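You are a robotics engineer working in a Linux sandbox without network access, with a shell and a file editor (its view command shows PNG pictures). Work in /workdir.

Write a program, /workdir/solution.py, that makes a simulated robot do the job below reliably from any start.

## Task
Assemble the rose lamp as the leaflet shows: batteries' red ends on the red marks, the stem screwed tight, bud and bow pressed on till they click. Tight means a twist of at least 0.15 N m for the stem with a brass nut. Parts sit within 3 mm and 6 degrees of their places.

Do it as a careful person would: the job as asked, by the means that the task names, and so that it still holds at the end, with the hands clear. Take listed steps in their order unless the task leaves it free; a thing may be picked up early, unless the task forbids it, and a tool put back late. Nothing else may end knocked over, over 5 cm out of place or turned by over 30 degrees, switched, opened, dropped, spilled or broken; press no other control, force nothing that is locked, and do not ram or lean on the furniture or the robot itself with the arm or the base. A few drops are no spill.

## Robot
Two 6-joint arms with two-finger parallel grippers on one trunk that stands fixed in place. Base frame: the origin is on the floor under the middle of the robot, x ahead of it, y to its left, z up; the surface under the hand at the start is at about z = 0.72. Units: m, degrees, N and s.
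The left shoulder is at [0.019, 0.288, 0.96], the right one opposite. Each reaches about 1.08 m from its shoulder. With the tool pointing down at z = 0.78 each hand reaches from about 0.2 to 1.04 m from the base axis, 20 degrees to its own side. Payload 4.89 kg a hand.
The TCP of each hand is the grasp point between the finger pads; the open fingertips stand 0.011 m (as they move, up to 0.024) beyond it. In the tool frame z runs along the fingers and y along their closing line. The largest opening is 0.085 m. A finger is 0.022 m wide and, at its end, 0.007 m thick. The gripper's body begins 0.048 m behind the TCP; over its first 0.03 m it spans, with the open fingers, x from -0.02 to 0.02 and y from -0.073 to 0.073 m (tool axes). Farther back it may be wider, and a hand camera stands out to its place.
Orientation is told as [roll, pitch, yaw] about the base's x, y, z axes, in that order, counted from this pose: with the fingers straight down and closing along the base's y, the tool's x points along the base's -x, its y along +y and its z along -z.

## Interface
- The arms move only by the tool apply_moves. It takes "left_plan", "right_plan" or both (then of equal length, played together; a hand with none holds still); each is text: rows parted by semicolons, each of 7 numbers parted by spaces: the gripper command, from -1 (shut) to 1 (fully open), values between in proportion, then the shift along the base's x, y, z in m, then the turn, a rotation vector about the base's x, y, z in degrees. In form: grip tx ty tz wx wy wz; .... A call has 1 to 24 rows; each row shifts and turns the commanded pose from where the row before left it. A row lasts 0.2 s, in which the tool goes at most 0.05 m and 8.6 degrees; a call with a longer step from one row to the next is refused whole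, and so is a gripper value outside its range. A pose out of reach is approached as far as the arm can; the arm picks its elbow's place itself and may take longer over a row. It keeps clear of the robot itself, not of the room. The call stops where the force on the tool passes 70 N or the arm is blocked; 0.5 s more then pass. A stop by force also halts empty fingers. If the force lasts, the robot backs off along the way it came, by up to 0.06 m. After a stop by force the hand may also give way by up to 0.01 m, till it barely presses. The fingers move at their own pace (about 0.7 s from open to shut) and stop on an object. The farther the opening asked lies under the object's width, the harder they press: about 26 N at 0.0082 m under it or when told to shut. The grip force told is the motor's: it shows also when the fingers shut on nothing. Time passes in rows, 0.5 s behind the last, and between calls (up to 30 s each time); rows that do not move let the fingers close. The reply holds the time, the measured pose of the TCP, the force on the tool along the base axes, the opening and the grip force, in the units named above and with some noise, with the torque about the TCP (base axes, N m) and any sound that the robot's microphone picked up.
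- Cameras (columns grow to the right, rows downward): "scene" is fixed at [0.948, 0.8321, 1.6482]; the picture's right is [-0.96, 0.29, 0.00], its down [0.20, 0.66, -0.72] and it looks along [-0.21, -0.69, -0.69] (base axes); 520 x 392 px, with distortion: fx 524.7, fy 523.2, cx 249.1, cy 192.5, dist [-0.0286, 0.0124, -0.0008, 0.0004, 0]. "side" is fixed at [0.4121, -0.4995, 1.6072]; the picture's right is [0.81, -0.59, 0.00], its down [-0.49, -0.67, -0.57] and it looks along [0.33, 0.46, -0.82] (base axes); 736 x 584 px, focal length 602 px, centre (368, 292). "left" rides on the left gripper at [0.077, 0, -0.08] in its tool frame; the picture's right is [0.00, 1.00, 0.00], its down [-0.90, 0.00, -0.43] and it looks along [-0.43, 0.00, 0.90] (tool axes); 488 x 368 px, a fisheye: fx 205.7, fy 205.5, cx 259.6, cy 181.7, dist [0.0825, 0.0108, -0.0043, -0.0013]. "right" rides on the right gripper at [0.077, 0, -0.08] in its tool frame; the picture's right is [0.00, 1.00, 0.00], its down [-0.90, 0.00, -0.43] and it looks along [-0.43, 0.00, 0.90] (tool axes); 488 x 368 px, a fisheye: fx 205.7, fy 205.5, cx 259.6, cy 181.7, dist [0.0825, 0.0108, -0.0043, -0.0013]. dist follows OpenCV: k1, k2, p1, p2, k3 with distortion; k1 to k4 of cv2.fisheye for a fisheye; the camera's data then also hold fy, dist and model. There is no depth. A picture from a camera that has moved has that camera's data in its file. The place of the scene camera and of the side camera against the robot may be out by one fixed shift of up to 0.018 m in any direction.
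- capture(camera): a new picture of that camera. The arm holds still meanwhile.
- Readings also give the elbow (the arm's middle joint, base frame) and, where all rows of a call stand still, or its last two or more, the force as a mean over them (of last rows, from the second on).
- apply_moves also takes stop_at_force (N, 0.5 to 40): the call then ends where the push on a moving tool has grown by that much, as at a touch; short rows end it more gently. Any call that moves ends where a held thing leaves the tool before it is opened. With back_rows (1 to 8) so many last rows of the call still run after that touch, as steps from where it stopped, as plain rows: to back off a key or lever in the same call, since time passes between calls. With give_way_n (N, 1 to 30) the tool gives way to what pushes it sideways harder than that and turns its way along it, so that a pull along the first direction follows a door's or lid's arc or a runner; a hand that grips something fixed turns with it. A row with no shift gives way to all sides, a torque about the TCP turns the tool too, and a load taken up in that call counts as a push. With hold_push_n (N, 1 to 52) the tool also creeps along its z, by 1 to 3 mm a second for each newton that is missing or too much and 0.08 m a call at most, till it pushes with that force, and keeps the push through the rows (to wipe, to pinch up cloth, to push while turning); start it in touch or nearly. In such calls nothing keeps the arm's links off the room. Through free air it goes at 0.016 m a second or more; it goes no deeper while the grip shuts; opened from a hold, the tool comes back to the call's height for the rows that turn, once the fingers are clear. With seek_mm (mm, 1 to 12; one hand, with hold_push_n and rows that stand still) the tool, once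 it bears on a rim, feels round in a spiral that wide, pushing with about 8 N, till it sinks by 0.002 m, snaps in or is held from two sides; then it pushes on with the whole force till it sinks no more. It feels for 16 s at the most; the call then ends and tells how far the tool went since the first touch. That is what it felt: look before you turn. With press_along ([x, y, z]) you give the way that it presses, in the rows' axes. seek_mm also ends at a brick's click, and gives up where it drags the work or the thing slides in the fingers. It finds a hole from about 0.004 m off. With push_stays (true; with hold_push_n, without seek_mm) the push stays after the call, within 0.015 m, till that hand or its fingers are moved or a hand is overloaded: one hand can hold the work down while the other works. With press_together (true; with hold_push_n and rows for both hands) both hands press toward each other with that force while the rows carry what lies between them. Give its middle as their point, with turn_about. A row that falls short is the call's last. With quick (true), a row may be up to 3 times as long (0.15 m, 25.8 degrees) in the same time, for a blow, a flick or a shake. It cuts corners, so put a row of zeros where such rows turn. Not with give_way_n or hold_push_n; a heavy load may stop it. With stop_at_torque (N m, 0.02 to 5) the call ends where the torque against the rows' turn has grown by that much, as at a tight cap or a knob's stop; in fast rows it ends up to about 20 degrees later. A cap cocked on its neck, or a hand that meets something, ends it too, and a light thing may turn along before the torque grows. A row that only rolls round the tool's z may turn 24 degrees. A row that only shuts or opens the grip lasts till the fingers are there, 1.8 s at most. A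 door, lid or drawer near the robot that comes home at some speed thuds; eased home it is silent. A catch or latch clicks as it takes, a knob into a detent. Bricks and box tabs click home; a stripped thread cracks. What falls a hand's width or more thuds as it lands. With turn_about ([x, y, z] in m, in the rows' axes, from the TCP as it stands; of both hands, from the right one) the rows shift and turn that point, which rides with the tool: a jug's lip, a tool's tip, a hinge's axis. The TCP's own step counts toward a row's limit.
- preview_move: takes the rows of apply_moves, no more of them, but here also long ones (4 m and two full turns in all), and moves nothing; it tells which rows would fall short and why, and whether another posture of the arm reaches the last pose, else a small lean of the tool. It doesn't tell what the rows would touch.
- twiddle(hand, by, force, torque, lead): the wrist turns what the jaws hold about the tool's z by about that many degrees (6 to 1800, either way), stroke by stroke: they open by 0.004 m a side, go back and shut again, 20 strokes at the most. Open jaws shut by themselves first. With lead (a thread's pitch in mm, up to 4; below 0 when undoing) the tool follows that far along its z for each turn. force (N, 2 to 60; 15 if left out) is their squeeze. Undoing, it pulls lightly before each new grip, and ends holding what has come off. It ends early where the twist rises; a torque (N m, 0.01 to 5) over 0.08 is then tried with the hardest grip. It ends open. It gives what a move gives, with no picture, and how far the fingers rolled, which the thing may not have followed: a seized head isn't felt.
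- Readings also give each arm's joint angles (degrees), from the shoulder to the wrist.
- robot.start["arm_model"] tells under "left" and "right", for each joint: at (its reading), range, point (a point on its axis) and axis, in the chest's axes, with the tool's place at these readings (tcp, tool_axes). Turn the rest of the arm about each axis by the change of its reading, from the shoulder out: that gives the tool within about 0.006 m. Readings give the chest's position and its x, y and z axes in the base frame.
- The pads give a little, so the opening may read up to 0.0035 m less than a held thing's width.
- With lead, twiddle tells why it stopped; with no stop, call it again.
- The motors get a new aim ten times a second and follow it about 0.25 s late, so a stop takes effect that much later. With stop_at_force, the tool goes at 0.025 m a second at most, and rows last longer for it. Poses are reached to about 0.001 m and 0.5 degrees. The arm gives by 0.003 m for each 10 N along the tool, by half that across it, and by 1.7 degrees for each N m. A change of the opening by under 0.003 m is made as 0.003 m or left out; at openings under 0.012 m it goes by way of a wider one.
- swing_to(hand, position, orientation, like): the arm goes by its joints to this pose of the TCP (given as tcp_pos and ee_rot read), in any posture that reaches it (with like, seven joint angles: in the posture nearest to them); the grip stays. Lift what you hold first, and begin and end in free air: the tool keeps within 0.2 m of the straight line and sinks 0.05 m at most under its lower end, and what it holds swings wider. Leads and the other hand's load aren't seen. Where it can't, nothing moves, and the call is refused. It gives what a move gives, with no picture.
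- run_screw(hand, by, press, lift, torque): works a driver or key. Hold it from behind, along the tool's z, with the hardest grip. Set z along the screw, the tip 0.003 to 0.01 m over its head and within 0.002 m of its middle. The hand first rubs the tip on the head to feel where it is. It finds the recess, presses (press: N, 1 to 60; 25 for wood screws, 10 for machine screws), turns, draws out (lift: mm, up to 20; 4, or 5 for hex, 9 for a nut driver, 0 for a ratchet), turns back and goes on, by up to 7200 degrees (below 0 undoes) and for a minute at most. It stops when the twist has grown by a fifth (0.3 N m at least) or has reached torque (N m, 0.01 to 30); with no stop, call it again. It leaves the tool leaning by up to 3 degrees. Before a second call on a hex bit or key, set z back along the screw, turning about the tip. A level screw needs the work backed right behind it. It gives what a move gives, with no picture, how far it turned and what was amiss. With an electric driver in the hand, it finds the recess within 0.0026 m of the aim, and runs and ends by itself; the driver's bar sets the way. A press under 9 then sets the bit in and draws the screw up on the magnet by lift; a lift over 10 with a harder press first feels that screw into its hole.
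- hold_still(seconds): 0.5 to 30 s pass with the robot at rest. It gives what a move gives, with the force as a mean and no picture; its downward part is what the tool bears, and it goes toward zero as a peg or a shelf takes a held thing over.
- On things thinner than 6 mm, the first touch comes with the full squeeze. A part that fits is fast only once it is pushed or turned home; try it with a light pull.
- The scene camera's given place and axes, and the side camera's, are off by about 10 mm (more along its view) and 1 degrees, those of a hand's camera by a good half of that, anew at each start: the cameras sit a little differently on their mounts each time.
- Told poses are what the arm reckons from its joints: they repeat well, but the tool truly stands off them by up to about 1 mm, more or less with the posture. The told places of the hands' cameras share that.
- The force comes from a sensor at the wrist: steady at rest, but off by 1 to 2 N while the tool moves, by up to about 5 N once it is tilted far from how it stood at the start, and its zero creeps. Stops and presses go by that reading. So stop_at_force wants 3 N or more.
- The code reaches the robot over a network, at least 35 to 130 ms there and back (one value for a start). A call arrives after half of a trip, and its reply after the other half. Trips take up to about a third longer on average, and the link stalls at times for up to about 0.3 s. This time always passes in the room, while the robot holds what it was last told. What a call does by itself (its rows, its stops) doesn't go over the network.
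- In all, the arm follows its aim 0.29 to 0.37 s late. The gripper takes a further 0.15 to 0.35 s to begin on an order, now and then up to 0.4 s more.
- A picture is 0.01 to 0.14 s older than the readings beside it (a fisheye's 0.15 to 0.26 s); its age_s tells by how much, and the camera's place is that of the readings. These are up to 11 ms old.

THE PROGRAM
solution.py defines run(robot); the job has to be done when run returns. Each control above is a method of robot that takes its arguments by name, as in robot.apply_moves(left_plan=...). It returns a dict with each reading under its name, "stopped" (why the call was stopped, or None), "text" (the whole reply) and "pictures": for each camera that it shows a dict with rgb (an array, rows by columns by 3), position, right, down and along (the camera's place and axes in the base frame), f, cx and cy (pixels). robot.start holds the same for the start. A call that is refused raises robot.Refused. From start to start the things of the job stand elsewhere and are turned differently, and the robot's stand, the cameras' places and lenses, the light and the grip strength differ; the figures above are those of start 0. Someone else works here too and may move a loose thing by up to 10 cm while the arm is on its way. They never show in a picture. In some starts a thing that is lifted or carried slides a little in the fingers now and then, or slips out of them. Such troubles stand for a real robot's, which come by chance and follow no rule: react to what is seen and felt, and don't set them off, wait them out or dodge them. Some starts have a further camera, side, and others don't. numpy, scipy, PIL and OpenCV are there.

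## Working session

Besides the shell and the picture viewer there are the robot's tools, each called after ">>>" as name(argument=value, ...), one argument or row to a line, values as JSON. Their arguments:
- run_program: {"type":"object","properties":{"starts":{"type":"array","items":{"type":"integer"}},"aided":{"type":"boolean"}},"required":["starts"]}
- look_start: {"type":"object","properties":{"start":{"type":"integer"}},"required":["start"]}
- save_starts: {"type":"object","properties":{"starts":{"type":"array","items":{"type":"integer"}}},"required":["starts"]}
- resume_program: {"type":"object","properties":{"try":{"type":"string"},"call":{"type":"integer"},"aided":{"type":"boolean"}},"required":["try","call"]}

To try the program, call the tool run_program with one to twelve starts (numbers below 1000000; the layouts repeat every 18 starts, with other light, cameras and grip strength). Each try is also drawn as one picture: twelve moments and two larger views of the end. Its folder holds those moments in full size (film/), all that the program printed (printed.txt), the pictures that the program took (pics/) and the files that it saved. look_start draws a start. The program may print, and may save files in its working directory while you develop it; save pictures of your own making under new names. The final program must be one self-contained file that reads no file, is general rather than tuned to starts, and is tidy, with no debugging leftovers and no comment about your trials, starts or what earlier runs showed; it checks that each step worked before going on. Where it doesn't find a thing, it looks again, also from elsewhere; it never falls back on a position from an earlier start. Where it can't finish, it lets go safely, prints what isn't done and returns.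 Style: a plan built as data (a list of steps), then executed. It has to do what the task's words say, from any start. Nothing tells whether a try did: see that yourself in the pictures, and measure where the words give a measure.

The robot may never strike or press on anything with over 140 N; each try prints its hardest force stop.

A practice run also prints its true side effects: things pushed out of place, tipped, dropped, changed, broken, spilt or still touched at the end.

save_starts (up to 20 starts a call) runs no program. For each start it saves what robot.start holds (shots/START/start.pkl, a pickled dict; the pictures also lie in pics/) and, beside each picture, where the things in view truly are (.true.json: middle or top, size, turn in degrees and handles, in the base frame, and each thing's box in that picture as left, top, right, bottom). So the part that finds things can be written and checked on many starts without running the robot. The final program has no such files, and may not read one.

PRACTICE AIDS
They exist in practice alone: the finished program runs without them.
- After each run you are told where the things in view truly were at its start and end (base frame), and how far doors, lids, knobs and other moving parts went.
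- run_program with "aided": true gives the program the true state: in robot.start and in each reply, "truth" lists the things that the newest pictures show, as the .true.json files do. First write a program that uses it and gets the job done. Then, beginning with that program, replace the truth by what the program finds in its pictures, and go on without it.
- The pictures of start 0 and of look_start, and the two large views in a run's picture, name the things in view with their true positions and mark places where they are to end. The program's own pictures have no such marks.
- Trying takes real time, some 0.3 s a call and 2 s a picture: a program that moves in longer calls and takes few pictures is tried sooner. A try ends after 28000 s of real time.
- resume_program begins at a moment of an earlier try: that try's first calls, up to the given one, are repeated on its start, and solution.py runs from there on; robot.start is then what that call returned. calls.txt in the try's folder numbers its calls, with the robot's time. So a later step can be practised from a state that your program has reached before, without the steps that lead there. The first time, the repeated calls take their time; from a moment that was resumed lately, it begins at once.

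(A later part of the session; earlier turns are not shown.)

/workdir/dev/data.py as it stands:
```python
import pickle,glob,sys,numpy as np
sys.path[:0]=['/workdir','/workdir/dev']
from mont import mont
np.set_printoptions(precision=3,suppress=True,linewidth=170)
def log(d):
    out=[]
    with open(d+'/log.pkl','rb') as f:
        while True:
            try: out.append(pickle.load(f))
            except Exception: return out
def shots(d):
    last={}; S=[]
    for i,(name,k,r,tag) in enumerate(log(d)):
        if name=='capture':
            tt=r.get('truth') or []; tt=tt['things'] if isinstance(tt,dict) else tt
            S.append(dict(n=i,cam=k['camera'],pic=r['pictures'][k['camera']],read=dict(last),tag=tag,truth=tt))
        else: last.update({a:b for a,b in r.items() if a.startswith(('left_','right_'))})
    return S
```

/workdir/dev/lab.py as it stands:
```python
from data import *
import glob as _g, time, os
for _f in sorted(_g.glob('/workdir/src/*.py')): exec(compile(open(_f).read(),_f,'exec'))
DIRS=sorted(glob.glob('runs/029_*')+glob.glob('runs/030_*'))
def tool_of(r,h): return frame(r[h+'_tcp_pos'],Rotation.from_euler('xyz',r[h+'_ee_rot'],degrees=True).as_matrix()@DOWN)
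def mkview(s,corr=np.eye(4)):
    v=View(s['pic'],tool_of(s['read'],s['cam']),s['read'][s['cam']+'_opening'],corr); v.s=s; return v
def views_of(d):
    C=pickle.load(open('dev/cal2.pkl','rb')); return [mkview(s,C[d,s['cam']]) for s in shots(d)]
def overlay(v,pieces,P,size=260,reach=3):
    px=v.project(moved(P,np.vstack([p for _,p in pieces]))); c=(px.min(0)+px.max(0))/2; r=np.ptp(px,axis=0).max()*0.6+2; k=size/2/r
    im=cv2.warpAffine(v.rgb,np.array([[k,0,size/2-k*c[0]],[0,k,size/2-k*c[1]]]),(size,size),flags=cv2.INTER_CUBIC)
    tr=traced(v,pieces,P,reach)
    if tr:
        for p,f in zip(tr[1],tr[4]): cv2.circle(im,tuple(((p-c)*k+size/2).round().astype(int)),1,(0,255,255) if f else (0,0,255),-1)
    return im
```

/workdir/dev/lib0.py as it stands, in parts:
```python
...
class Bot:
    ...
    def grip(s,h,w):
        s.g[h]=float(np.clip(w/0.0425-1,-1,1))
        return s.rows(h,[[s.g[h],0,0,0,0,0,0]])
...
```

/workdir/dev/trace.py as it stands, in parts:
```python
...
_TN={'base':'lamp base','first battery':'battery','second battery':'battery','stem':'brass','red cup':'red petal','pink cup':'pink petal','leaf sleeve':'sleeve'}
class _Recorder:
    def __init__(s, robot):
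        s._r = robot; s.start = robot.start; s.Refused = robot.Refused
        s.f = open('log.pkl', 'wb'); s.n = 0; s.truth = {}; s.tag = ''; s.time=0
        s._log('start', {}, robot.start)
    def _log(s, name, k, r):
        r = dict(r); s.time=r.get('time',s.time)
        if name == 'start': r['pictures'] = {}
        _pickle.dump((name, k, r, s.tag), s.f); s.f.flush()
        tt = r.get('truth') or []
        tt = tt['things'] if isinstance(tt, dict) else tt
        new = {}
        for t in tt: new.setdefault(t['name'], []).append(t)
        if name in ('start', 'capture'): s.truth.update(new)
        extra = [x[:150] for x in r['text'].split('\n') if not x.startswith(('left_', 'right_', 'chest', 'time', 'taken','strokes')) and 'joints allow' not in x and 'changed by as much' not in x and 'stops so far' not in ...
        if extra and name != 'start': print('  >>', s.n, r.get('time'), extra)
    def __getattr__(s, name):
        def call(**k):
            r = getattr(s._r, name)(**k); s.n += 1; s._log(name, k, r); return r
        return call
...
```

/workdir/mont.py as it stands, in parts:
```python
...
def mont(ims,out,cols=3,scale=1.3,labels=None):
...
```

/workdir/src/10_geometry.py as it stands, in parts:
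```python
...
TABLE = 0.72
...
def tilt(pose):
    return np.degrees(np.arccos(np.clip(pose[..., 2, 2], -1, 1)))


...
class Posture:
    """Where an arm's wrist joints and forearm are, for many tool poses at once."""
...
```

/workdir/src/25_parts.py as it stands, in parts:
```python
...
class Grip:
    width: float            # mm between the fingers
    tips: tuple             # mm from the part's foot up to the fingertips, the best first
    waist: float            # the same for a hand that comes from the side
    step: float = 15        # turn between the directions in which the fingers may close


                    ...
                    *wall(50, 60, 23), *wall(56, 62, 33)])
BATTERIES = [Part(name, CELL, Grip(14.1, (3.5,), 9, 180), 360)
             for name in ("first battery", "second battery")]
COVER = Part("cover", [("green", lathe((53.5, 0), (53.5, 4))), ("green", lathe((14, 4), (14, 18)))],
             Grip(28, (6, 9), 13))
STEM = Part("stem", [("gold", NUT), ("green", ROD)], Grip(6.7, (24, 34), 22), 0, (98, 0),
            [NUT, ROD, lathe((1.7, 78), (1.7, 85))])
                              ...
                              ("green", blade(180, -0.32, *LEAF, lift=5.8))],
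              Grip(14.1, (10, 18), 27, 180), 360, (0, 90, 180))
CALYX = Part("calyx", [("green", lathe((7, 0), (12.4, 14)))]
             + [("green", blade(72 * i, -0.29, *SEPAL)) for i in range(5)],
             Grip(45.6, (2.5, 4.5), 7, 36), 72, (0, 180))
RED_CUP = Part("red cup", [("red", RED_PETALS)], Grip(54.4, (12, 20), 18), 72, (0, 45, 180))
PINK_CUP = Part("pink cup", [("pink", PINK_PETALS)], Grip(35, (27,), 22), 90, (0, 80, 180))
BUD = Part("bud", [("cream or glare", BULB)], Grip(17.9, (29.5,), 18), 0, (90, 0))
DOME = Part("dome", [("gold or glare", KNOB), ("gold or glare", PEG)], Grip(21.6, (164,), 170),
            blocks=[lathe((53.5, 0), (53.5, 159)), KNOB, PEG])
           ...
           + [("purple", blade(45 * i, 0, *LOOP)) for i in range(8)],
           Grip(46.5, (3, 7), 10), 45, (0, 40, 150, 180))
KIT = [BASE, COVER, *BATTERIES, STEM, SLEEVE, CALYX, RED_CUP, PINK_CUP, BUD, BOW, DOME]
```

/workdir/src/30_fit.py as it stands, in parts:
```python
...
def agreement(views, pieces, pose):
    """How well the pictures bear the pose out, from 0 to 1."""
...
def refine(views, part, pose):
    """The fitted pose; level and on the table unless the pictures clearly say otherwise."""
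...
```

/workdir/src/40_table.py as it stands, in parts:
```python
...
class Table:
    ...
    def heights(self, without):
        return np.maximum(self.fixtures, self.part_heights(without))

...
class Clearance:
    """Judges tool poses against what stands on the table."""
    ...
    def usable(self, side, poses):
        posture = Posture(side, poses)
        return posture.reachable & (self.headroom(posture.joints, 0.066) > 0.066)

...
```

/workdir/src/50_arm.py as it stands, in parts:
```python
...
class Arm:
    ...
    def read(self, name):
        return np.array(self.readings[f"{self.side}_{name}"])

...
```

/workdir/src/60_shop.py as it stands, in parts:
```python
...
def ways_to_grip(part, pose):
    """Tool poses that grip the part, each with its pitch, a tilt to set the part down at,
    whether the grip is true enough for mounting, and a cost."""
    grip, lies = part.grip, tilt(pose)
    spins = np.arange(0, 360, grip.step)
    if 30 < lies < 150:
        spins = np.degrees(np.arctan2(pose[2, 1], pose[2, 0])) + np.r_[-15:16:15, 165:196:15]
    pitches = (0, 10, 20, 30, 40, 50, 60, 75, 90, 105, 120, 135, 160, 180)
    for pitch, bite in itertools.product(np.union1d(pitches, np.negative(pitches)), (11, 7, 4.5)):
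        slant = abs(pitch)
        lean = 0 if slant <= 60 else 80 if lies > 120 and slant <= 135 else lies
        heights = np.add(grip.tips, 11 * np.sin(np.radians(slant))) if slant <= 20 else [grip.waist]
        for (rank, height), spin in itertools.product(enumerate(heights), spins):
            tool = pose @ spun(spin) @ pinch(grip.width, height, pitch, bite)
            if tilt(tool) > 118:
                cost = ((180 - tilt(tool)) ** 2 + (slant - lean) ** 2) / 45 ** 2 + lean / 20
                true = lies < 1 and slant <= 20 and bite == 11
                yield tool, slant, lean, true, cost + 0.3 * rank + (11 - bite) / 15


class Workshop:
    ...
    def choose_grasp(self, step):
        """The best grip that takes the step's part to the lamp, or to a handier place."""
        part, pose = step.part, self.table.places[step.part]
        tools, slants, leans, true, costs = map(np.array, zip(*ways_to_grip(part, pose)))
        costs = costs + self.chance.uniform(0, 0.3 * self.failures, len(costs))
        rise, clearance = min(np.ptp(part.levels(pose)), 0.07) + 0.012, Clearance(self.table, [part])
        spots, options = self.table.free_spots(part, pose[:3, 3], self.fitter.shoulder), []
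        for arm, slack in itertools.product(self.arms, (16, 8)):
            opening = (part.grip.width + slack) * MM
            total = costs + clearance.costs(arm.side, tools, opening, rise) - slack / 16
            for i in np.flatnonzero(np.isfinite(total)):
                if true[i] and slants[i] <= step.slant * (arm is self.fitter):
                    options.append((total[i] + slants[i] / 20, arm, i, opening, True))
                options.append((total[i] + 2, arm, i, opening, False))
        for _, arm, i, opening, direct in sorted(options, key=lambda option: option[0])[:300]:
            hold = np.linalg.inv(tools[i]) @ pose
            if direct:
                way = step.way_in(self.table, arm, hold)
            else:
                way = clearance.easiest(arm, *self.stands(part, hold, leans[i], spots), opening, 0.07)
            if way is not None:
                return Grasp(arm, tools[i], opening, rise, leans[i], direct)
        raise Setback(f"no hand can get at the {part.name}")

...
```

>>> run_program(
  starts=[2],
  aided=true,
)

```text
start 2: the program ran to its end; ended at 584 s after 322 calls; force stops 0; side effects: rl stem is still touched; picture: runs/032_start2/film.png
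truly, at the start (base frame, m): round lamp base middle [0.818, -0.086, 0.745], turned -92.0 degrees; white battery with a red end middle [0.751, -0.229, 0.727], turned 37.0 degrees; white battery with a red end middle [0.628, 0.011, 0.727], turned -11.0 degrees; moss green cover middle [0.861, -0.225, 0.729], turned 90.0 degrees; sleeve with two leaves middle [0.797, 0.04, 0.747], turned 160.0 degrees; pale green calyx middle [0.628, -0.048, 0.728], turned 7.0 degrees; wide red petal cup middle [0.739, 0.145, 0.747], turned -42.0 degrees; narrow pink petal cup middle [0.896, 0.141, 0.739], turned -63.0 degrees; clear dome middle [0.709, -0.353, 0.813], turned 159.0 degrees; stem with a brass nut middle [0.84, 0.244, 0.729], turned -100.0 degrees; cream light bud middle [0.669, 0.09, 0.729], turned -161.0 degrees; purple rosette bow middle [0.902, -0.354, 0.732], turned -80.0 degrees; gold grooved post middle [0.785, 0.305, 0.812], turned -180.0 degrees; yellow posy middle [0.73, 0.305, 0.754], turned -90.0 degrees; white name card middle [0.67, 0.345, 0.745], turned -90.0 degrees; gold grooved post middle [0.785, 0.385, 0.812], turned -180.0 degrees
truly, at the end (base frame, m): round lamp base middle [0.817, -0.086, 0.745], turned -92.0 degrees; white battery with a red end middle [0.789, -0.085, 0.735], turned -93.0 degrees; white battery with a red end middle [0.845, -0.087, 0.735], turned 87.0 degrees; moss green cover middle [0.816, -0.086, 0.752], turned 106.0 degrees; sleeve with two leaves middle [0.797, 0.04, 0.747], turned 160.0 degrees; pale green calyx middle [0.628, -0.048, 0.728], turned 7.0 degrees; wide red petal cup middle [0.739, 0.145, 0.747], turned -42.0 degrees; narrow pink petal cup middle [0.896, 0.141, 0.739], turned -63.0 degrees; clear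 dome middle [0.709, -0.353, 0.813], turned 159.0 degrees; stem with a brass nut middle [0.404, 0.499, 0.956], turned -107.0 degrees; cream light bud middle [0.669, 0.09, 0.729], turned -161.0 degrees; purple rosette bow middle [0.902, -0.354, 0.732], turned -80.0 degrees; pink flower crown middle [0.67, 0.55, 0.751], turned -90.0 degrees; white name card middle [0.67, 0.345, 0.745], turned -90.0 degrees; yellow posy middle [0.73, 0.385, 0.754], turned -90.0 degrees; folded teal t-shirt middle [0.75, -0.572, 0.751], turned -89.0 degrees
 cover [ 0.8614 -0.2255  0.729 ] tilt 0 | err [ 0.4 -0.5  0. ] true tilt 0
    176 grasp right direct tilt 0 open 0.044 roll 6 cost 0.00
    188 took 0.028 seen-hold [ 0.1 -0.3  0. ]
    191 sight base [ 0.8171 -0.0859  0.745 ] tilt 0 | err [0.1 0.1 0. ] true tilt 0 yaw -89.0/-92.0 cam [-0.01 -0.    0.19] a 0.57 drift [ 0.3 -0.2  0. ] 
          held cover [ 0.8921 -0.0673  0.8087] tilt 0 | err [ 0.1  0.7 -0.3] true tilt 0
    197 feel True [-0.5  0.2  2. ] [0.5 0.2 1.6]
    207 feel True [-0.   0.6  4.9] [0.5 0.4 1.3]
    208 secure True excess -0.1
    208 == t 412.9 real 314 cpu 26
Done: put the cover in.
    220 locate stem [0.8404 0.2437 0.7285] tilt 98 | err [ 0.4 -0.3 -0.5] true tilt 98
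    220 grasp left relay lean 98 tilt 7 open 0.023 roll -15 cost 0.09
    228 feel True [0.6 0.8 6.6] [-1.4 -0.3  0.3]
Setback at 'screw the stem on': something is in the way of the stem.
    238 locate stem [0.8399 0.2436 0.7287] tilt 99 | err [-0.1 -0.4 -0.3] true tilt 98
    238 grasp left relay lean 99 tilt 6 open 0.023 roll -15 cost 0.06
    246 feel True [ 0.  -0.6  7.9] [-1.7  0.1 -1. ]
Setback at 'screw the stem on': something is in the way of the stem.
    257 locate stem [0.8404 0.2425 0.7287] tilt 99 | err [ 0.4 -0.5 -0.3] true tilt 98
    257 grasp left relay lean 99 tilt 6 open 0.023 roll -12 cost 0.05
    265 feel True [ 0.5 -0.3  6.9] [-1.2 -0.8  0.8]
Setback at 'screw the stem on': something is in the way of the stem.
    275 locate stem [0.8399 0.2419 0.7288] tilt 99 | err [-0.1 -0.1  0.8] true tilt 98
    275 grasp left relay lean 99 tilt 6 open 0.023 roll -12 cost 0.05
    282 feel True [0.7 0.2 6.7] [-0.7 -1.2  1. ]
Setback at 'screw the stem on': something is in the way of the stem.
    292 locate stem [0.8396 0.2418 0.7285] tilt 98 | err [-0.4 -0.2  0.5] true tilt 98
    292 grasp left relay lean 98 tilt 7 open 0.023 roll -12 cost 0.26
    300 feel True [ 0.6 -0.   7.5] [-1.9 -1.   0.9]
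Setback at 'screw the stem on': something is in the way of the stem.
    311 locate stem [0.8393 0.2413 0.7284] tilt 98 | err [ 0.3 -0.7  0.4] true tilt 98
    311 grasp left relay lean 98 tilt 26 open 0.023 roll 1 cost 0.60
    319 feel True [0.  0.2 8.6] [-0.8 -0.9 -1.9]
Setback at 'screw the stem on': something is in the way of the stem.
    320 == t 577.2 real 439 cpu 32
Not done: screw the stem on; tighten the stem; slide the leaf sleeve on; slide the calyx on; slide the red cup on; slide the pink cup on; press the bud on; put the dome on; press the bow on.
```

```bash
cd /workdir && export OMP_NUM_THREADS=1 && wc -l src/* && head -32 runs/032_start2/printed.txt | cut -c1-200; cat >> dev/lab.py <<'E'
class Fake:
    Refused=KeyError
    def __init__(s,start): s.start=start
def shop_of(d,k):
    st=pickle.load(open(f'{d}/state{k}.pkl','rb')); L=log(d); r=[x[2] for x in L[:st['n']+1] if x[0]!='capture'][-1]
    shop=Workshop(Fake(r)); T=shop.table; N={p.name:p for p in KIT}
    T.places={N[n]:v for n,v in st['places'].items()}; T.lamp=[N[n] for n in st['lamp']]; T.fixtures=st['fixtures'].astype(float).round(5); T.bare=st['bare']
    for a,c in zip(shop.arms,st['corr']): a.correction=c
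    return shop
def hmap(T): return cv2.applyColorMap((np.sqrt((T.heights(())-TABLE).clip(0)/0.3)*255).astype(np.uint8),cv2.COLORMAP_TURBO)[::-1,::-1,::-1]
def run_views(d):
    c=dict(zip(('left','right'),pickle.load(open(sorted(glob.glob(d+'/state*.pkl'))[0],'rb'))['corr'])); return [mkview(s,c[s['cam']]) for s in shots(d)]
E
cat > /tmp/b.py <<'E'
from lab import *
shop=shop_of('runs/032_start2',3); T=shop.table; part=STEM; pose=T.places[part]; print(pose)
tools, slants, leans, true, costs = map(np.array, zip(*ways_to_grip(part, pose)))
C=Clearance(T,[part]); c=C.costs('left',tools,0.023,0.04); P=Posture('left',tools)
for i in np.argsort(costs)[:24]: print(slants[i],round(leans[i]),round(costs[i],2),round(180-tilt(tools[i])),c[i],P.span[i].round(3),P.roll[i].round(),P.reachable[i],C.usable('left',tools[i]))
mont([hmap(T)],'v/a.png',1,2)
E
./py /tmp/b.py
```

```text
  156 src/10_geometry.py
   44 src/15_hand.py
  168 src/20_vision.py
  110 src/25_parts.py
   90 src/30_fit.py
   92 src/35_find.py
  160 src/40_table.py
  114 src/50_arm.py
  258 src/60_shop.py
  250 src/70_steps.py
 1442 total
    61 survey missing []
    61 == t 97.3 real 85 cpu 21
Done: find the parts.
    64 sight base [ 0.8177 -0.086   0.745 ] tilt 0 | err [-0.3  0.   0. ] true tilt 0 yaw 1.6/-92.0 cam [-0.01 -0.    0.19] a 0.71
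    76 locate first battery [0.6283 0.0107 0.7267] tilt 0 | err [ 0.3 -0.3 -0.3] true tilt 0 yaw -10.3/-11.0
    76 grasp right direct tilt 0 open 0.030 roll 37 cost 0.60
    91 took 0.0141 seen-hold [-0.7  0.6  0. ]
    94 sight base [ 0.8176 -0.0859  0.745 ] tilt 0 | err [-0.4  0.1  0. ] true tilt 0 yaw 87.1/-92.0 cam [-0.01  0.    0.19] a 0.83 drift [-0.  -0.2 -0. ] 
          held first battery [ 0.8864 -0.1202  0.8098] tilt 0 | err [-0.6 -0.2 -0.2] true tilt 0 yaw -25.4/-26.0
    101 feel True [ 0.4 -0.3  1.9] [0.7 0.5 1. ]
    111 feel True [0.8 0.2 4.9] [0.8 0.4 1.5]
    112 secure True excess -0.1
    115 sight base [ 0.817  -0.0861  0.745 ] tilt 0 | err [ 0.  -0.1  0. ] true tilt 0 yaw 87.3/-92.0 cam [ 0.   -0.01  0.19] a 0.79
    115 == t 229.6 real 175 cpu 23
Done: lay in the first battery.
    118 sight base [ 0.8169 -0.0859  0.745 ] tilt 0 | err [-0.1  0.1  0. ] true tilt 0 yaw 87.5/-92.0 cam [ 0.   -0.01  0.19] a 0.75
    127 locate second battery [ 0.751  -0.2299  0.7267] tilt 0 | err [ 0.  -0.9 -0.3] true tilt 0 yaw 36.9/37.0
    127 grasp right direct tilt 10 open 0.030 roll 150 cost 0.41
    140 took 0.0141 seen-hold [-0.9 -0.2  0.2]
    143 sight base [ 0.8171 -0.0853  0.745 ] tilt 0 | err [0.1 0.7 0. ] true tilt 0 yaw -91.9/-92.0 cam [-0.04 -0.01  0.19] a 0.89 drift [ 0.2 -0.3 -0. ] 
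          held second battery [ 0.8442 -0.173   0.8213] tilt 0 | err [ 0.2 -0.   0.3] true tilt 0 yaw 127.1/127.0
    151 feel True [0.4 0.  1.5] [-0.1 -0.1  1.5]
    163 feel True [0.7 0.5 5. ] [0.5 0.2 1.4]
    164 secure True excess -0.0
    167 sight base [ 0.8173 -0.0861  0.745 ] tilt 0 | err [ 0.3 -0.1  0. ] true tilt 0 yaw -91.3/-92.0 cam [0.   0.01 0.19] a 0.80
    167 == t 336.3 real 250 cpu 25
Done: lay in the second battery.
    176 locate cover [ 0.8614 -0.2255  0.729 ] tilt 0 | err [ 0.4 -0.5  0. ] true tilt 0
    176 grasp right direct tilt 0 open 0.044 roll 6 cost 0.00
    188 took 0.028 seen-hold [ 0.1 -0.3  0. ]
    191 sight base [ 0.8171 -0.0859  0.745 ] tilt 0 | err [0.1 0.1 0. ] true tilt 0 yaw -89.0/-92.0 cam [-0.01 -0.    0.19] a 0.57 drift [ 0.3 -0.2  0. ] 
          held cover [ 0.8921 -0.0673  0.8087] tilt 0 | err [ 0.1  0.7 -0.3] true tilt 0
[[ 0.147  0.223 -0.964  0.881]
 [ 0.059 -0.974 -0.217  0.253]
 [-0.987 -0.025 -0.157  0.736]
 [ 0.     0.     0.     1.   ]]
50 0 2.42 49 inf 0.575 -14.0 True True
50 0 2.42 49 inf 0.575 166.0 False False
40 0 2.51 59 inf 0.578 169.0 False False
40 0 2.51 59 inf 0.578 -11.0 True False
50 0 2.52 51 inf 0.601 172.0 False False
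50 0 2.52 51 inf 0.557 160.0 True False
50 0 2.52 51 inf 0.601 -8.0 True True
50 0 2.52 51 inf 0.557 -20.0 True False
60 0 2.53 39 inf 0.584 165.0 True False
60 0 2.53 39 inf 0.584 -15.0 True False
40 0 2.59 60 inf 0.563 -20.0 True False
40 0 2.59 60 inf 0.601 -3.0 True False
40 0 2.59 60 inf 0.601 177.0 False False
40 0 2.59 60 inf 0.563 160.0 True False
60 0 2.63 42 inf 0.564 -19.0 True False
60 0 2.63 42 inf 0.613 -13.0 True False
60 0 2.63 42 inf 0.564 161.0 True False
60 0 2.63 42 inf 0.613 167.0 False False
50 0 2.69 49 inf 0.573 -14.0 True True
50 0 2.69 49 inf 0.573 166.0 False False
40 0 2.78 59 inf 0.576 -11.0 True True
40 0 2.78 59 inf 0.576 169.0 False False
50 0 2.78 51 inf 0.6 172.0 False False
50 0 2.78 51 inf 0.6 -8.0 True True
```

View /workdir/v/a.png

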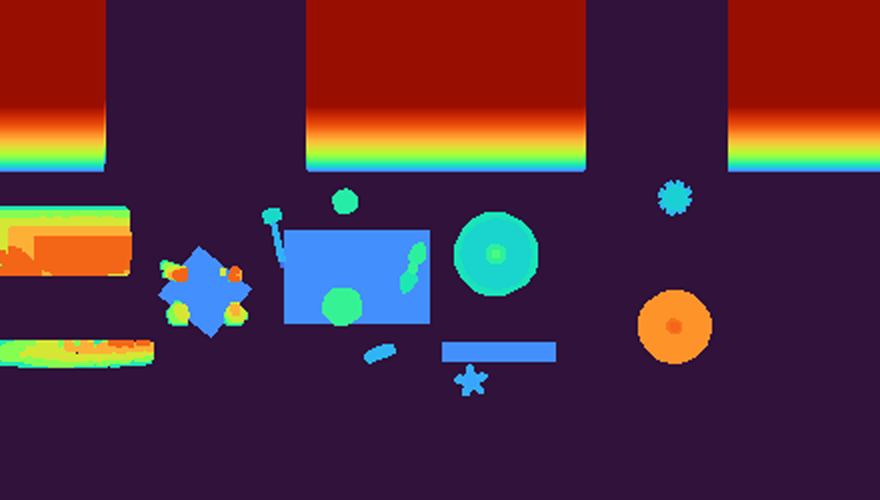

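```bash
cd /workdir && python - <<'E'
s=open('src/25_parts.py').read()
s=s.replace("    waist: float            # the same for a hand that comes from the side","    aslant: float           # the same for a hand that comes from the side")
for a,b in (("(3.5,), 9, 180","(3.5,), 2, 180"),("(6, 9), 13","(6, 9), 6"),("(24, 34), 22","(24, 34), 19"),("(10, 18), 27","(10, 18), 21"),("(2.5, 4.5), 7","(2.5, 4.5), 1.5"),("(12, 20), 18","(12, 20), 11"),("(27,), 22","(27,), 15"),("(29.5,), 18","(29.5,), 10"),("(164,), 170","(164,), 163"),("(3, 7), 10","(3, 7), 3")):
    assert a in s,a; s=s.replace(a,b)
open('src/25_parts.py','w').write(s)
s=open('src/60_shop.py').read()
s=s.replace("heights = np.add(grip.tips, 11 * np.sin(np.radians(slant))) if slant <= 20 else [grip.waist]","heights = np.add(grip.tips if slant <= 20 else [grip.aslant], 11 * np.sin(np.radians(slant)))")
s=s.replace("total[i] + slants[i] / 20","total[i] + slants[i] / 10").replace("total[i] + 2,","total[i] + 3,")
open('src/60_shop.py','w').write(s)
s=open('dev/trace.py').read()
s=s.replace("class _Recorder:","import builtins as _b\n_TF=open('trace.txt','w')\ndef print(*a,**k):\n    _b.print(*a,**k,file=_TF,flush=True)\n    if str(a[0]).startswith(('Setback','Not done')): _b.print(*a)\nclass _Recorder:")
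open('dev/trace.py','w').write(s)
E
./mk
```

```text
(no output)
```

>>> run_program(
  starts=[2,11,1],
  aided=true,
)

```text
start 2: the program ran to its end; ended at 1163 s after 664 calls; force stops 0; side effects: none; picture: runs/033_start2/film.png
truly, at the start (base frame, m): round lamp base middle [0.818, -0.086, 0.745], turned -92.0 degrees; white battery with a red end middle [0.751, -0.229, 0.727], turned 37.0 degrees; white battery with a red end middle [0.628, 0.011, 0.727], turned -11.0 degrees; moss green cover middle [0.861, -0.225, 0.729], turned 90.0 degrees; sleeve with two leaves middle [0.797, 0.04, 0.747], turned 160.0 degrees; pale green calyx middle [0.628, -0.048, 0.728], turned 7.0 degrees; wide red petal cup middle [0.739, 0.145, 0.747], turned -42.0 degrees; narrow pink petal cup middle [0.896, 0.141, 0.739], turned -63.0 degrees; clear dome middle [0.709, -0.353, 0.813], turned 159.0 degrees; stem with a brass nut middle [0.84, 0.244, 0.729], turned -100.0 degrees; cream light bud middle [0.669, 0.09, 0.729], turned -161.0 degrees; purple rosette bow middle [0.902, -0.354, 0.732], turned -80.0 degrees; gold grooved post middle [0.785, 0.305, 0.812], turned -180.0 degrees; yellow posy middle [0.73, 0.305, 0.754], turned -90.0 degrees; white name card middle [0.67, 0.345, 0.745], turned -90.0 degrees; gold grooved post middle [0.785, 0.385, 0.812], turned -180.0 degrees
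truly, at the end (base frame, m): round lamp base middle [0.818, -0.086, 0.745], turned -93.0 degrees; white battery with a red end middle [0.79, -0.085, 0.735], turned -92.0 degrees; white battery with a red end middle [0.846, -0.088, 0.735], turned 87.0 degrees; moss green cover middle [0.818, -0.087, 0.752], turned 105.0 degrees; sleeve with two leaves middle [0.797, 0.04, 0.747], turned 160.0 degrees; pale green calyx middle [0.628, -0.048, 0.728], turned 7.0 degrees; wide red petal cup middle [0.739, 0.145, 0.747], turned -42.0 degrees; narrow pink petal cup middle [0.896, 0.141, 0.739], turned -63.0 degrees; clear dome middle [0.709, -0.353, 0.813], turned 159.0 degrees; stem with a brass nut middle [0.834, -0.207, 0.762], turned 59.0 degrees; cream light bud middle [0.669, 0.09, 0.729], turned -161.0 degrees; purple rosette bow middle [0.902, -0.354, 0.732], turned -80.0 degrees; pink flower crown middle [0.67, 0.55, 0.751], turned -90.0 degrees; white name card middle [0.67, 0.345, 0.745], turned -90.0 degrees; yellow posy middle [0.73, 0.385, 0.754], turned -90.0 degrees; folded teal t-shirt middle [0.75, -0.572, 0.751], turned -89.0 degrees
Setback at 'screw the stem on': the base is not in sight.
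Setback at 'screw the stem on': the base is not in sight.
Setback at 'screw the stem on': the base is not in sight.
Setback at 'screw the stem on': the base is not in sight.
Setback at 'screw the stem on': the base is not in sight.
Setback at 'screw the stem on': the base is not in sight.
Not done: screw the stem on; tighten the stem; slide the leaf sleeve on; slide the calyx on; slide the red cup on; slide the pink cup on; press the bud on; put the dome on; press the bow on.

start 11: the program ran to its end; ended at 799 s after 457 calls; force stops 0; side effects: none; picture: runs/033_start11/film.png
truly, at the start (base frame, m): round lamp base middle [0.881, -0.101, 0.745], turned -91.0 degrees; white battery with a red end middle [0.681, -0.002, 0.727], turned -76.0 degrees; white battery with a red end middle [0.78, -0.03, 0.727], turned -134.0 degrees; moss green cover middle [0.895, -0.25, 0.729], turned -90.0 degrees; sleeve with two leaves middle [0.791, 0.096, 0.747], turned 118.0 degrees; pale green calyx middle [0.691, 0.169, 0.728], turned 154.0 degrees; wide red petal cup middle [0.875, 0.153, 0.747], turned 149.0 degrees; narrow pink petal cup middle [0.709, 0.078, 0.739], turned 132.0 degrees; clear dome middle [0.756, -0.317, 0.813], turned 168.0 degrees; stem with a brass nut middle [0.89, 0.278, 0.728], turned 177.0 degrees; cream light bud middle [0.763, 0.22, 0.739], turned -88.0 degrees; purple rosette bow middle [0.774, -0.166, 0.732], turned 85.0 degrees; gold grooved post middle [0.835, 0.305, 0.812], turned -180.0 degrees; gold grooved post middle [0.835, 0.385, 0.812], turned -180.0 degrees; yellow posy middle [0.78, 0.305, 0.754], turned -90.0 degrees; yellow posy middle [0.78, 0.385, 0.754], turned -90.0 degrees
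truly, at the end (base frame, m): round lamp base middle [0.88, -0.101, 0.745], turned -91.0 degrees; white battery with a red end middle [0.851, -0.1, 0.735], turned -91.0 degrees; white battery with a red end middle [0.908, -0.101, 0.735], turned 88.0 degrees; moss green cover middle [0.88, -0.1, 0.752], turned -89.0 degrees; sleeve with two leaves middle [0.791, 0.096, 0.747], turned 118.0 degrees; pale green calyx middle [0.691, 0.169, 0.728], turned 154.0 degrees; wide red petal cup middle [0.875, 0.153, 0.747], turned 149.0 degrees; narrow pink petal cup middle [0.709, 0.078, 0.739], turned 132.0 degrees; clear dome middle [0.756, -0.317, 0.813], turned 168.0 degrees; stem with a brass nut middle [0.89, 0.278, 0.728], turned 177.0 degrees; cream light bud middle [0.763, 0.22, 0.739], turned -88.0 degrees; purple rosette bow middle [0.774, -0.166, 0.732], turned 85.0 degrees; pink flower crown middle [0.72, 0.55, 0.751], turned -90.0 degrees; white name card middle [0.72, 0.345, 0.745], turned -90.0 degrees; yellow posy middle [0.78, 0.385, 0.754], turned -90.0 degrees
Setback at 'put the cover in': the cover slipped out of the fingers.
Setback at 'screw the stem on': the stem was not found.
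Setback at 'screw the stem on': the stem was not found.
Setback at 'screw the stem on': the stem was not found.
Setback at 'screw the stem on': the stem was not found.
Setback at 'screw the stem on': the stem was not found.
Setback at 'screw the stem on': the stem was not found.
Not done: screw the stem on; tighten the stem; slide the leaf sleeve on; slide the calyx on; slide the red cup on; slide the pink cup on; press the bud on; put the dome on; press the bow on.

start 1: the program ran to its end; ended at 1149 s after 650 calls; force stops 0; side effects: none; picture: runs/033_start1/film.png
truly, at the start (base frame, m): round lamp base middle [0.78, -0.03, 0.745], turned -87.0 degrees; white battery with a red end middle [0.893, -0.006, 0.727], turned 34.0 degrees; white battery with a red end middle [0.667, -0.176, 0.727], turned -86.0 degrees; moss green cover middle [0.848, -0.21, 0.729], turned -92.0 degrees; sleeve with two leaves middle [0.66, 0.089, 0.737], turned -160.0 degrees; pale green calyx middle [0.825, 0.113, 0.738], turned 31.0 degrees; wide red petal cup middle [1.005, 0.325, 0.737], turned -145.0 degrees; narrow pink petal cup middle [0.792, 0.223, 0.749], turned -5.0 degrees; clear dome middle [0.714, -0.289, 0.813], turned -94.0 degrees; stem with a brass nut middle [0.657, 0.26, 0.729], turned 177.0 degrees; cream light bud middle [0.731, 0.172, 0.739], turned -94.0 degrees; purple rosette bow middle [0.747, -0.149, 0.732], turned -65.0 degrees; yellow posy middle [0.73, 0.355, 0.754], turned -90.0 degrees; gold grooved post middle [0.785, 0.355, 0.812], turned -180.0 degrees; white name card middle [0.67, 0.395, 0.745], turned -90.0 degrees; yellow posy middle [0.73, 0.435, 0.754], turned -90.0 degrees
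truly, at the end (base frame, m): round lamp base middle [0.78, -0.03, 0.745], turned -87.0 degrees; white battery with a red end middle [0.752, -0.032, 0.735], turned -87.0 degrees; white battery with a red end middle [0.808, -0.029, 0.735], turned 92.0 degrees; moss green cover middle [0.78, -0.03, 0.752], turned -79.0 degrees; sleeve with two leaves middle [0.66, 0.089, 0.737], turned -160.0 degrees; pale green calyx middle [0.825, 0.113, 0.738], turned 31.0 degrees; wide red petal cup middle [1.005, 0.325, 0.737], turned -145.0 degrees; narrow pink petal cup middle [0.792, 0.223, 0.749], turned -5.0 degrees; clear dome middle [0.714, -0.289, 0.813], turned -94.0 degrees; stem with a brass nut middle [0.657, 0.161, 0.762], turned 110.0 degrees; cream light bud middle [0.731, 0.172, 0.739], turned -94.0 degrees; purple rosette bow middle [0.747, -0.149, 0.732], turned -65.0 degrees; pink flower crown middle [0.67, 0.6, 0.751], turned -90.0 degrees; white name card middle [0.67, 0.395, 0.745], turned -90.0 degrees; yellow posy middle [0.73, 0.435, 0.754], turned -90.0 degrees; folded teal t-shirt middle [0.75, -0.522, 0.751], turned -89.0 degrees
Setback at 'screw the stem on': the base is not in sight.
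Setback at 'screw the stem on': the base is not in sight.
Setback at 'screw the stem on': the base is not in sight.
Setback at 'screw the stem on': the base is not in sight.
Setback at 'screw the stem on': the base is not in sight.
Setback at 'screw the stem on': the base is not in sight.
Not done: screw the stem on; tighten the stem; slide the leaf sleeve on; slide the calyx on; slide the red cup on; slide the pink cup on; press the bud on; put the dome on; press the bow on.
```

```bash
cd /workdir; tail -n +36 runs/033_start2/trace.txt | cut -c1-170
```

```text
    204 == t 405.3 real 318 cpu 22
Done: put the cover in.
    216 locate stem [0.8407 0.2438 0.7287] tilt 99 | err [ 0.7 -0.2 -0.3] true tilt 98
    216 grasp left relay lean 99 tilt 21 open 0.023 roll -13 cost 0.20
    224 feel True [-0.5 -0.2  0.9] [-0.6 -1.8 -1.2]
    230 took 0.0067 seen-hold [-1.2 -0.9 -0.5]
    235 feel True [-0.3  0.3  5.1] [-0.8 -1.5 -0.2]
    237 put [0.634 0.169 0.828] tilt 21
    246 locate stem [0.6112 0.1701 0.7304] tilt 101 | err [-0.8  0.1  4.4] true tilt 102
    246 grasp right relay lean 0 tilt 51 open 0.023 roll -141 cost 0.19
    260 took 0.0067 seen-hold [-0.5  0.2 -0.6]
    266 feel True [0.3 0.7 5.1] [-1.   0.3 -0.3]
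    268 put [0.646 0.155 0.833] tilt 50
    279 locate stem [0.6561 0.1711 0.7625] tilt 0 | err [ 0.1 -0.9  0.5] true tilt 0
    279 grasp right direct tilt 0 open 0.023 roll -7 cost 0.00
    294 took 0.0067 seen-hold [-0.4 -0.5 -0. ]
Setback at 'screw the stem on': the base is not in sight.
    335 feel True [0.  0.4 4.9] [ 0.7 -0.2  0.8]
    337 put [ 0.834 -0.208  0.838] tilt 0
    346 locate stem [ 0.8354 -0.2072  0.7625] tilt 0 | err [ 0.4 -0.2  0.5] true tilt 0
    346 grasp right direct tilt 0 open 0.023 roll -44 cost 0.02
    360 took 0.0067 seen-hold [0.3 1.  0. ]
Setback at 'screw the stem on': the base is not in sight.
    401 feel True [0.4 0.6 5.9] [ 0.5 -0.2  0.8]
    403 put [ 0.834 -0.206  0.838] tilt 0
    412 locate stem [ 0.8343 -0.2058  0.7625] tilt 0 | err [0.3 0.2 0.5] true tilt 0
    412 grasp right direct tilt 0 open 0.023 roll -117 cost 0.13
    425 took 0.0067 seen-hold [ 0.1  0.1 -0. ]
Setback at 'screw the stem on': the base is not in sight.
    466 feel True [ 0.5 -0.   5.1] [ 0.9 -0.2  0.6]
    468 put [ 0.835 -0.207  0.837] tilt 0
    477 locate stem [ 0.8351 -0.2074  0.7625] tilt 0 | err [ 0.1 -0.4  0.5] true tilt 0
    477 grasp right direct tilt 0 open 0.023 roll 6 cost 0.00
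    490 took 0.0067 seen-hold [-0.1 -0.   0. ]
Setback at 'screw the stem on': the base is not in sight.
    531 feel True [-0.4  0.2  6.4] [1.3 0.1 1.4]
    533 put [ 0.834 -0.207  0.838] tilt 0
    542 locate stem [ 0.8338 -0.2069  0.7625] tilt 0 | err [-0.2  0.1  0.5] true tilt 0
    542 grasp right direct tilt 0 open 0.023 roll -26 cost 0.01
    555 took 0.0067 seen-hold [-0.2  0.1 -0. ]
Setback at 'screw the stem on': the base is not in sight.
    596 feel True [-0.1  0.2  7.5] [ 0.8 -0.5  1. ]
    598 put [ 0.834 -0.206  0.841] tilt 0
    607 locate stem [ 0.8342 -0.2066  0.7625] tilt 0 | err [ 0.2 -0.6  0.5] true tilt 0
    607 grasp right direct tilt 0 open 0.023 roll -13 cost 0.00
    620 took 0.0067 seen-hold [ 0.1 -0.2  0. ]
Setback at 'screw the stem on': the base is not in sight.
    661 feel True [0.  0.3 8. ] [0.6 0.1 1.1]
    663 put [ 0.834 -0.207  0.841] tilt 0
    663 == t 1157.8 real 937 cpu 41
Not done: screw the stem on; tighten the stem; slide the leaf sleeve on; slide the calyx on; slide the red cup on; slide the pink cup on; press the bud on; put the dome o
```

```bash
cd /workdir && export OMP_NUM_THREADS=1 && tail -n +27 runs/033_start11/trace.txt | cut -c1-170; cat > /tmp/b.py <<'E'
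from lab import *
d='runs/033_start11'; shop=shop_of(d,3); P=shop.table.places[STEM]; n=pickle.load(open(d+'/state3.pkl','rb'))['n']
V=[v for v in run_views(d) if v.s['n']>n][:3]
P=refine(V,STEM,P); print([agreement([v],STEM.pieces,P) for v in V])
mont([v.rgb for v in V]+[overlay(v,STEM.pieces,P,368) for v in V],'v/a.png',3,1)
E
./py /tmp/b.py
```

```text
    163 == t 319.4 real 260 cpu 21
Done: lay in the second battery.
    173 locate cover [ 0.8951 -0.2514  0.729 ] tilt 0 | err [ 0.1 -1.4  0. ] true tilt 0
    173 grasp right direct tilt 0 open 0.044 roll 18 cost 0.20
    185 took 0.0269 seen-hold [-0.5  0.3 -0. ]
  >> 186 355.3 ['stopped in row 6 (right hand): the held thing left the tool; the commanded pose is now the measured one']
Setback at 'put the cover in': the cover slipped out of the fingers.
    204 locate cover [ 0.8957 -0.2506  0.729 ] tilt 0 | err [ 0.7 -1.6  0. ] true tilt 0
    204 grasp right direct tilt 0 open 0.044 roll -73 cost 0.05
    216 took 0.0269 seen-hold [-1.  -0.1 -0. ]
    219 sight base [ 0.88   -0.1016  0.745 ] tilt 0 | err [-0.  -0.6  0. ] true tilt 0 yaw -88.7/-91.0 cam [ 0.  -0.   0.2] a 0.47 drift [0.5 0.3 0. ] 
          held cover [ 0.8793 -0.0261  0.8097] tilt 0 | err [ 0.3 -1.1  0.7] true tilt 0
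    225 feel True [0.7 0.1 2.2] [-0.7  0.   0.9]
    235 feel True [ 0.3 -0.2  4.9] [-0.4  0.1  0.6]
    236 secure True excess -0.1
    236 == t 451.5 real 366 cpu 24
Done: put the cover in.
Setback at 'screw the stem on': the stem was not found.
Setback at 'screw the stem on': the stem was not found.
Setback at 'screw the stem on': the stem was not found.
Setback at 'screw the stem on': the stem was not found.
Setback at 'screw the stem on': the stem was not found.
Setback at 'screw the stem on': the stem was not found.
    455 == t 791.8 real 598 cpu 37
Not done: screw the stem on; tighten the stem; slide the leaf sleeve on; slide the calyx on; slide the red cup on; slide the pink cup on; press the bud on; put the dome o
[np.float64(0.8396905732274608), np.float64(0.13604373033213982), np.float64(0.8244542341900775)]
```

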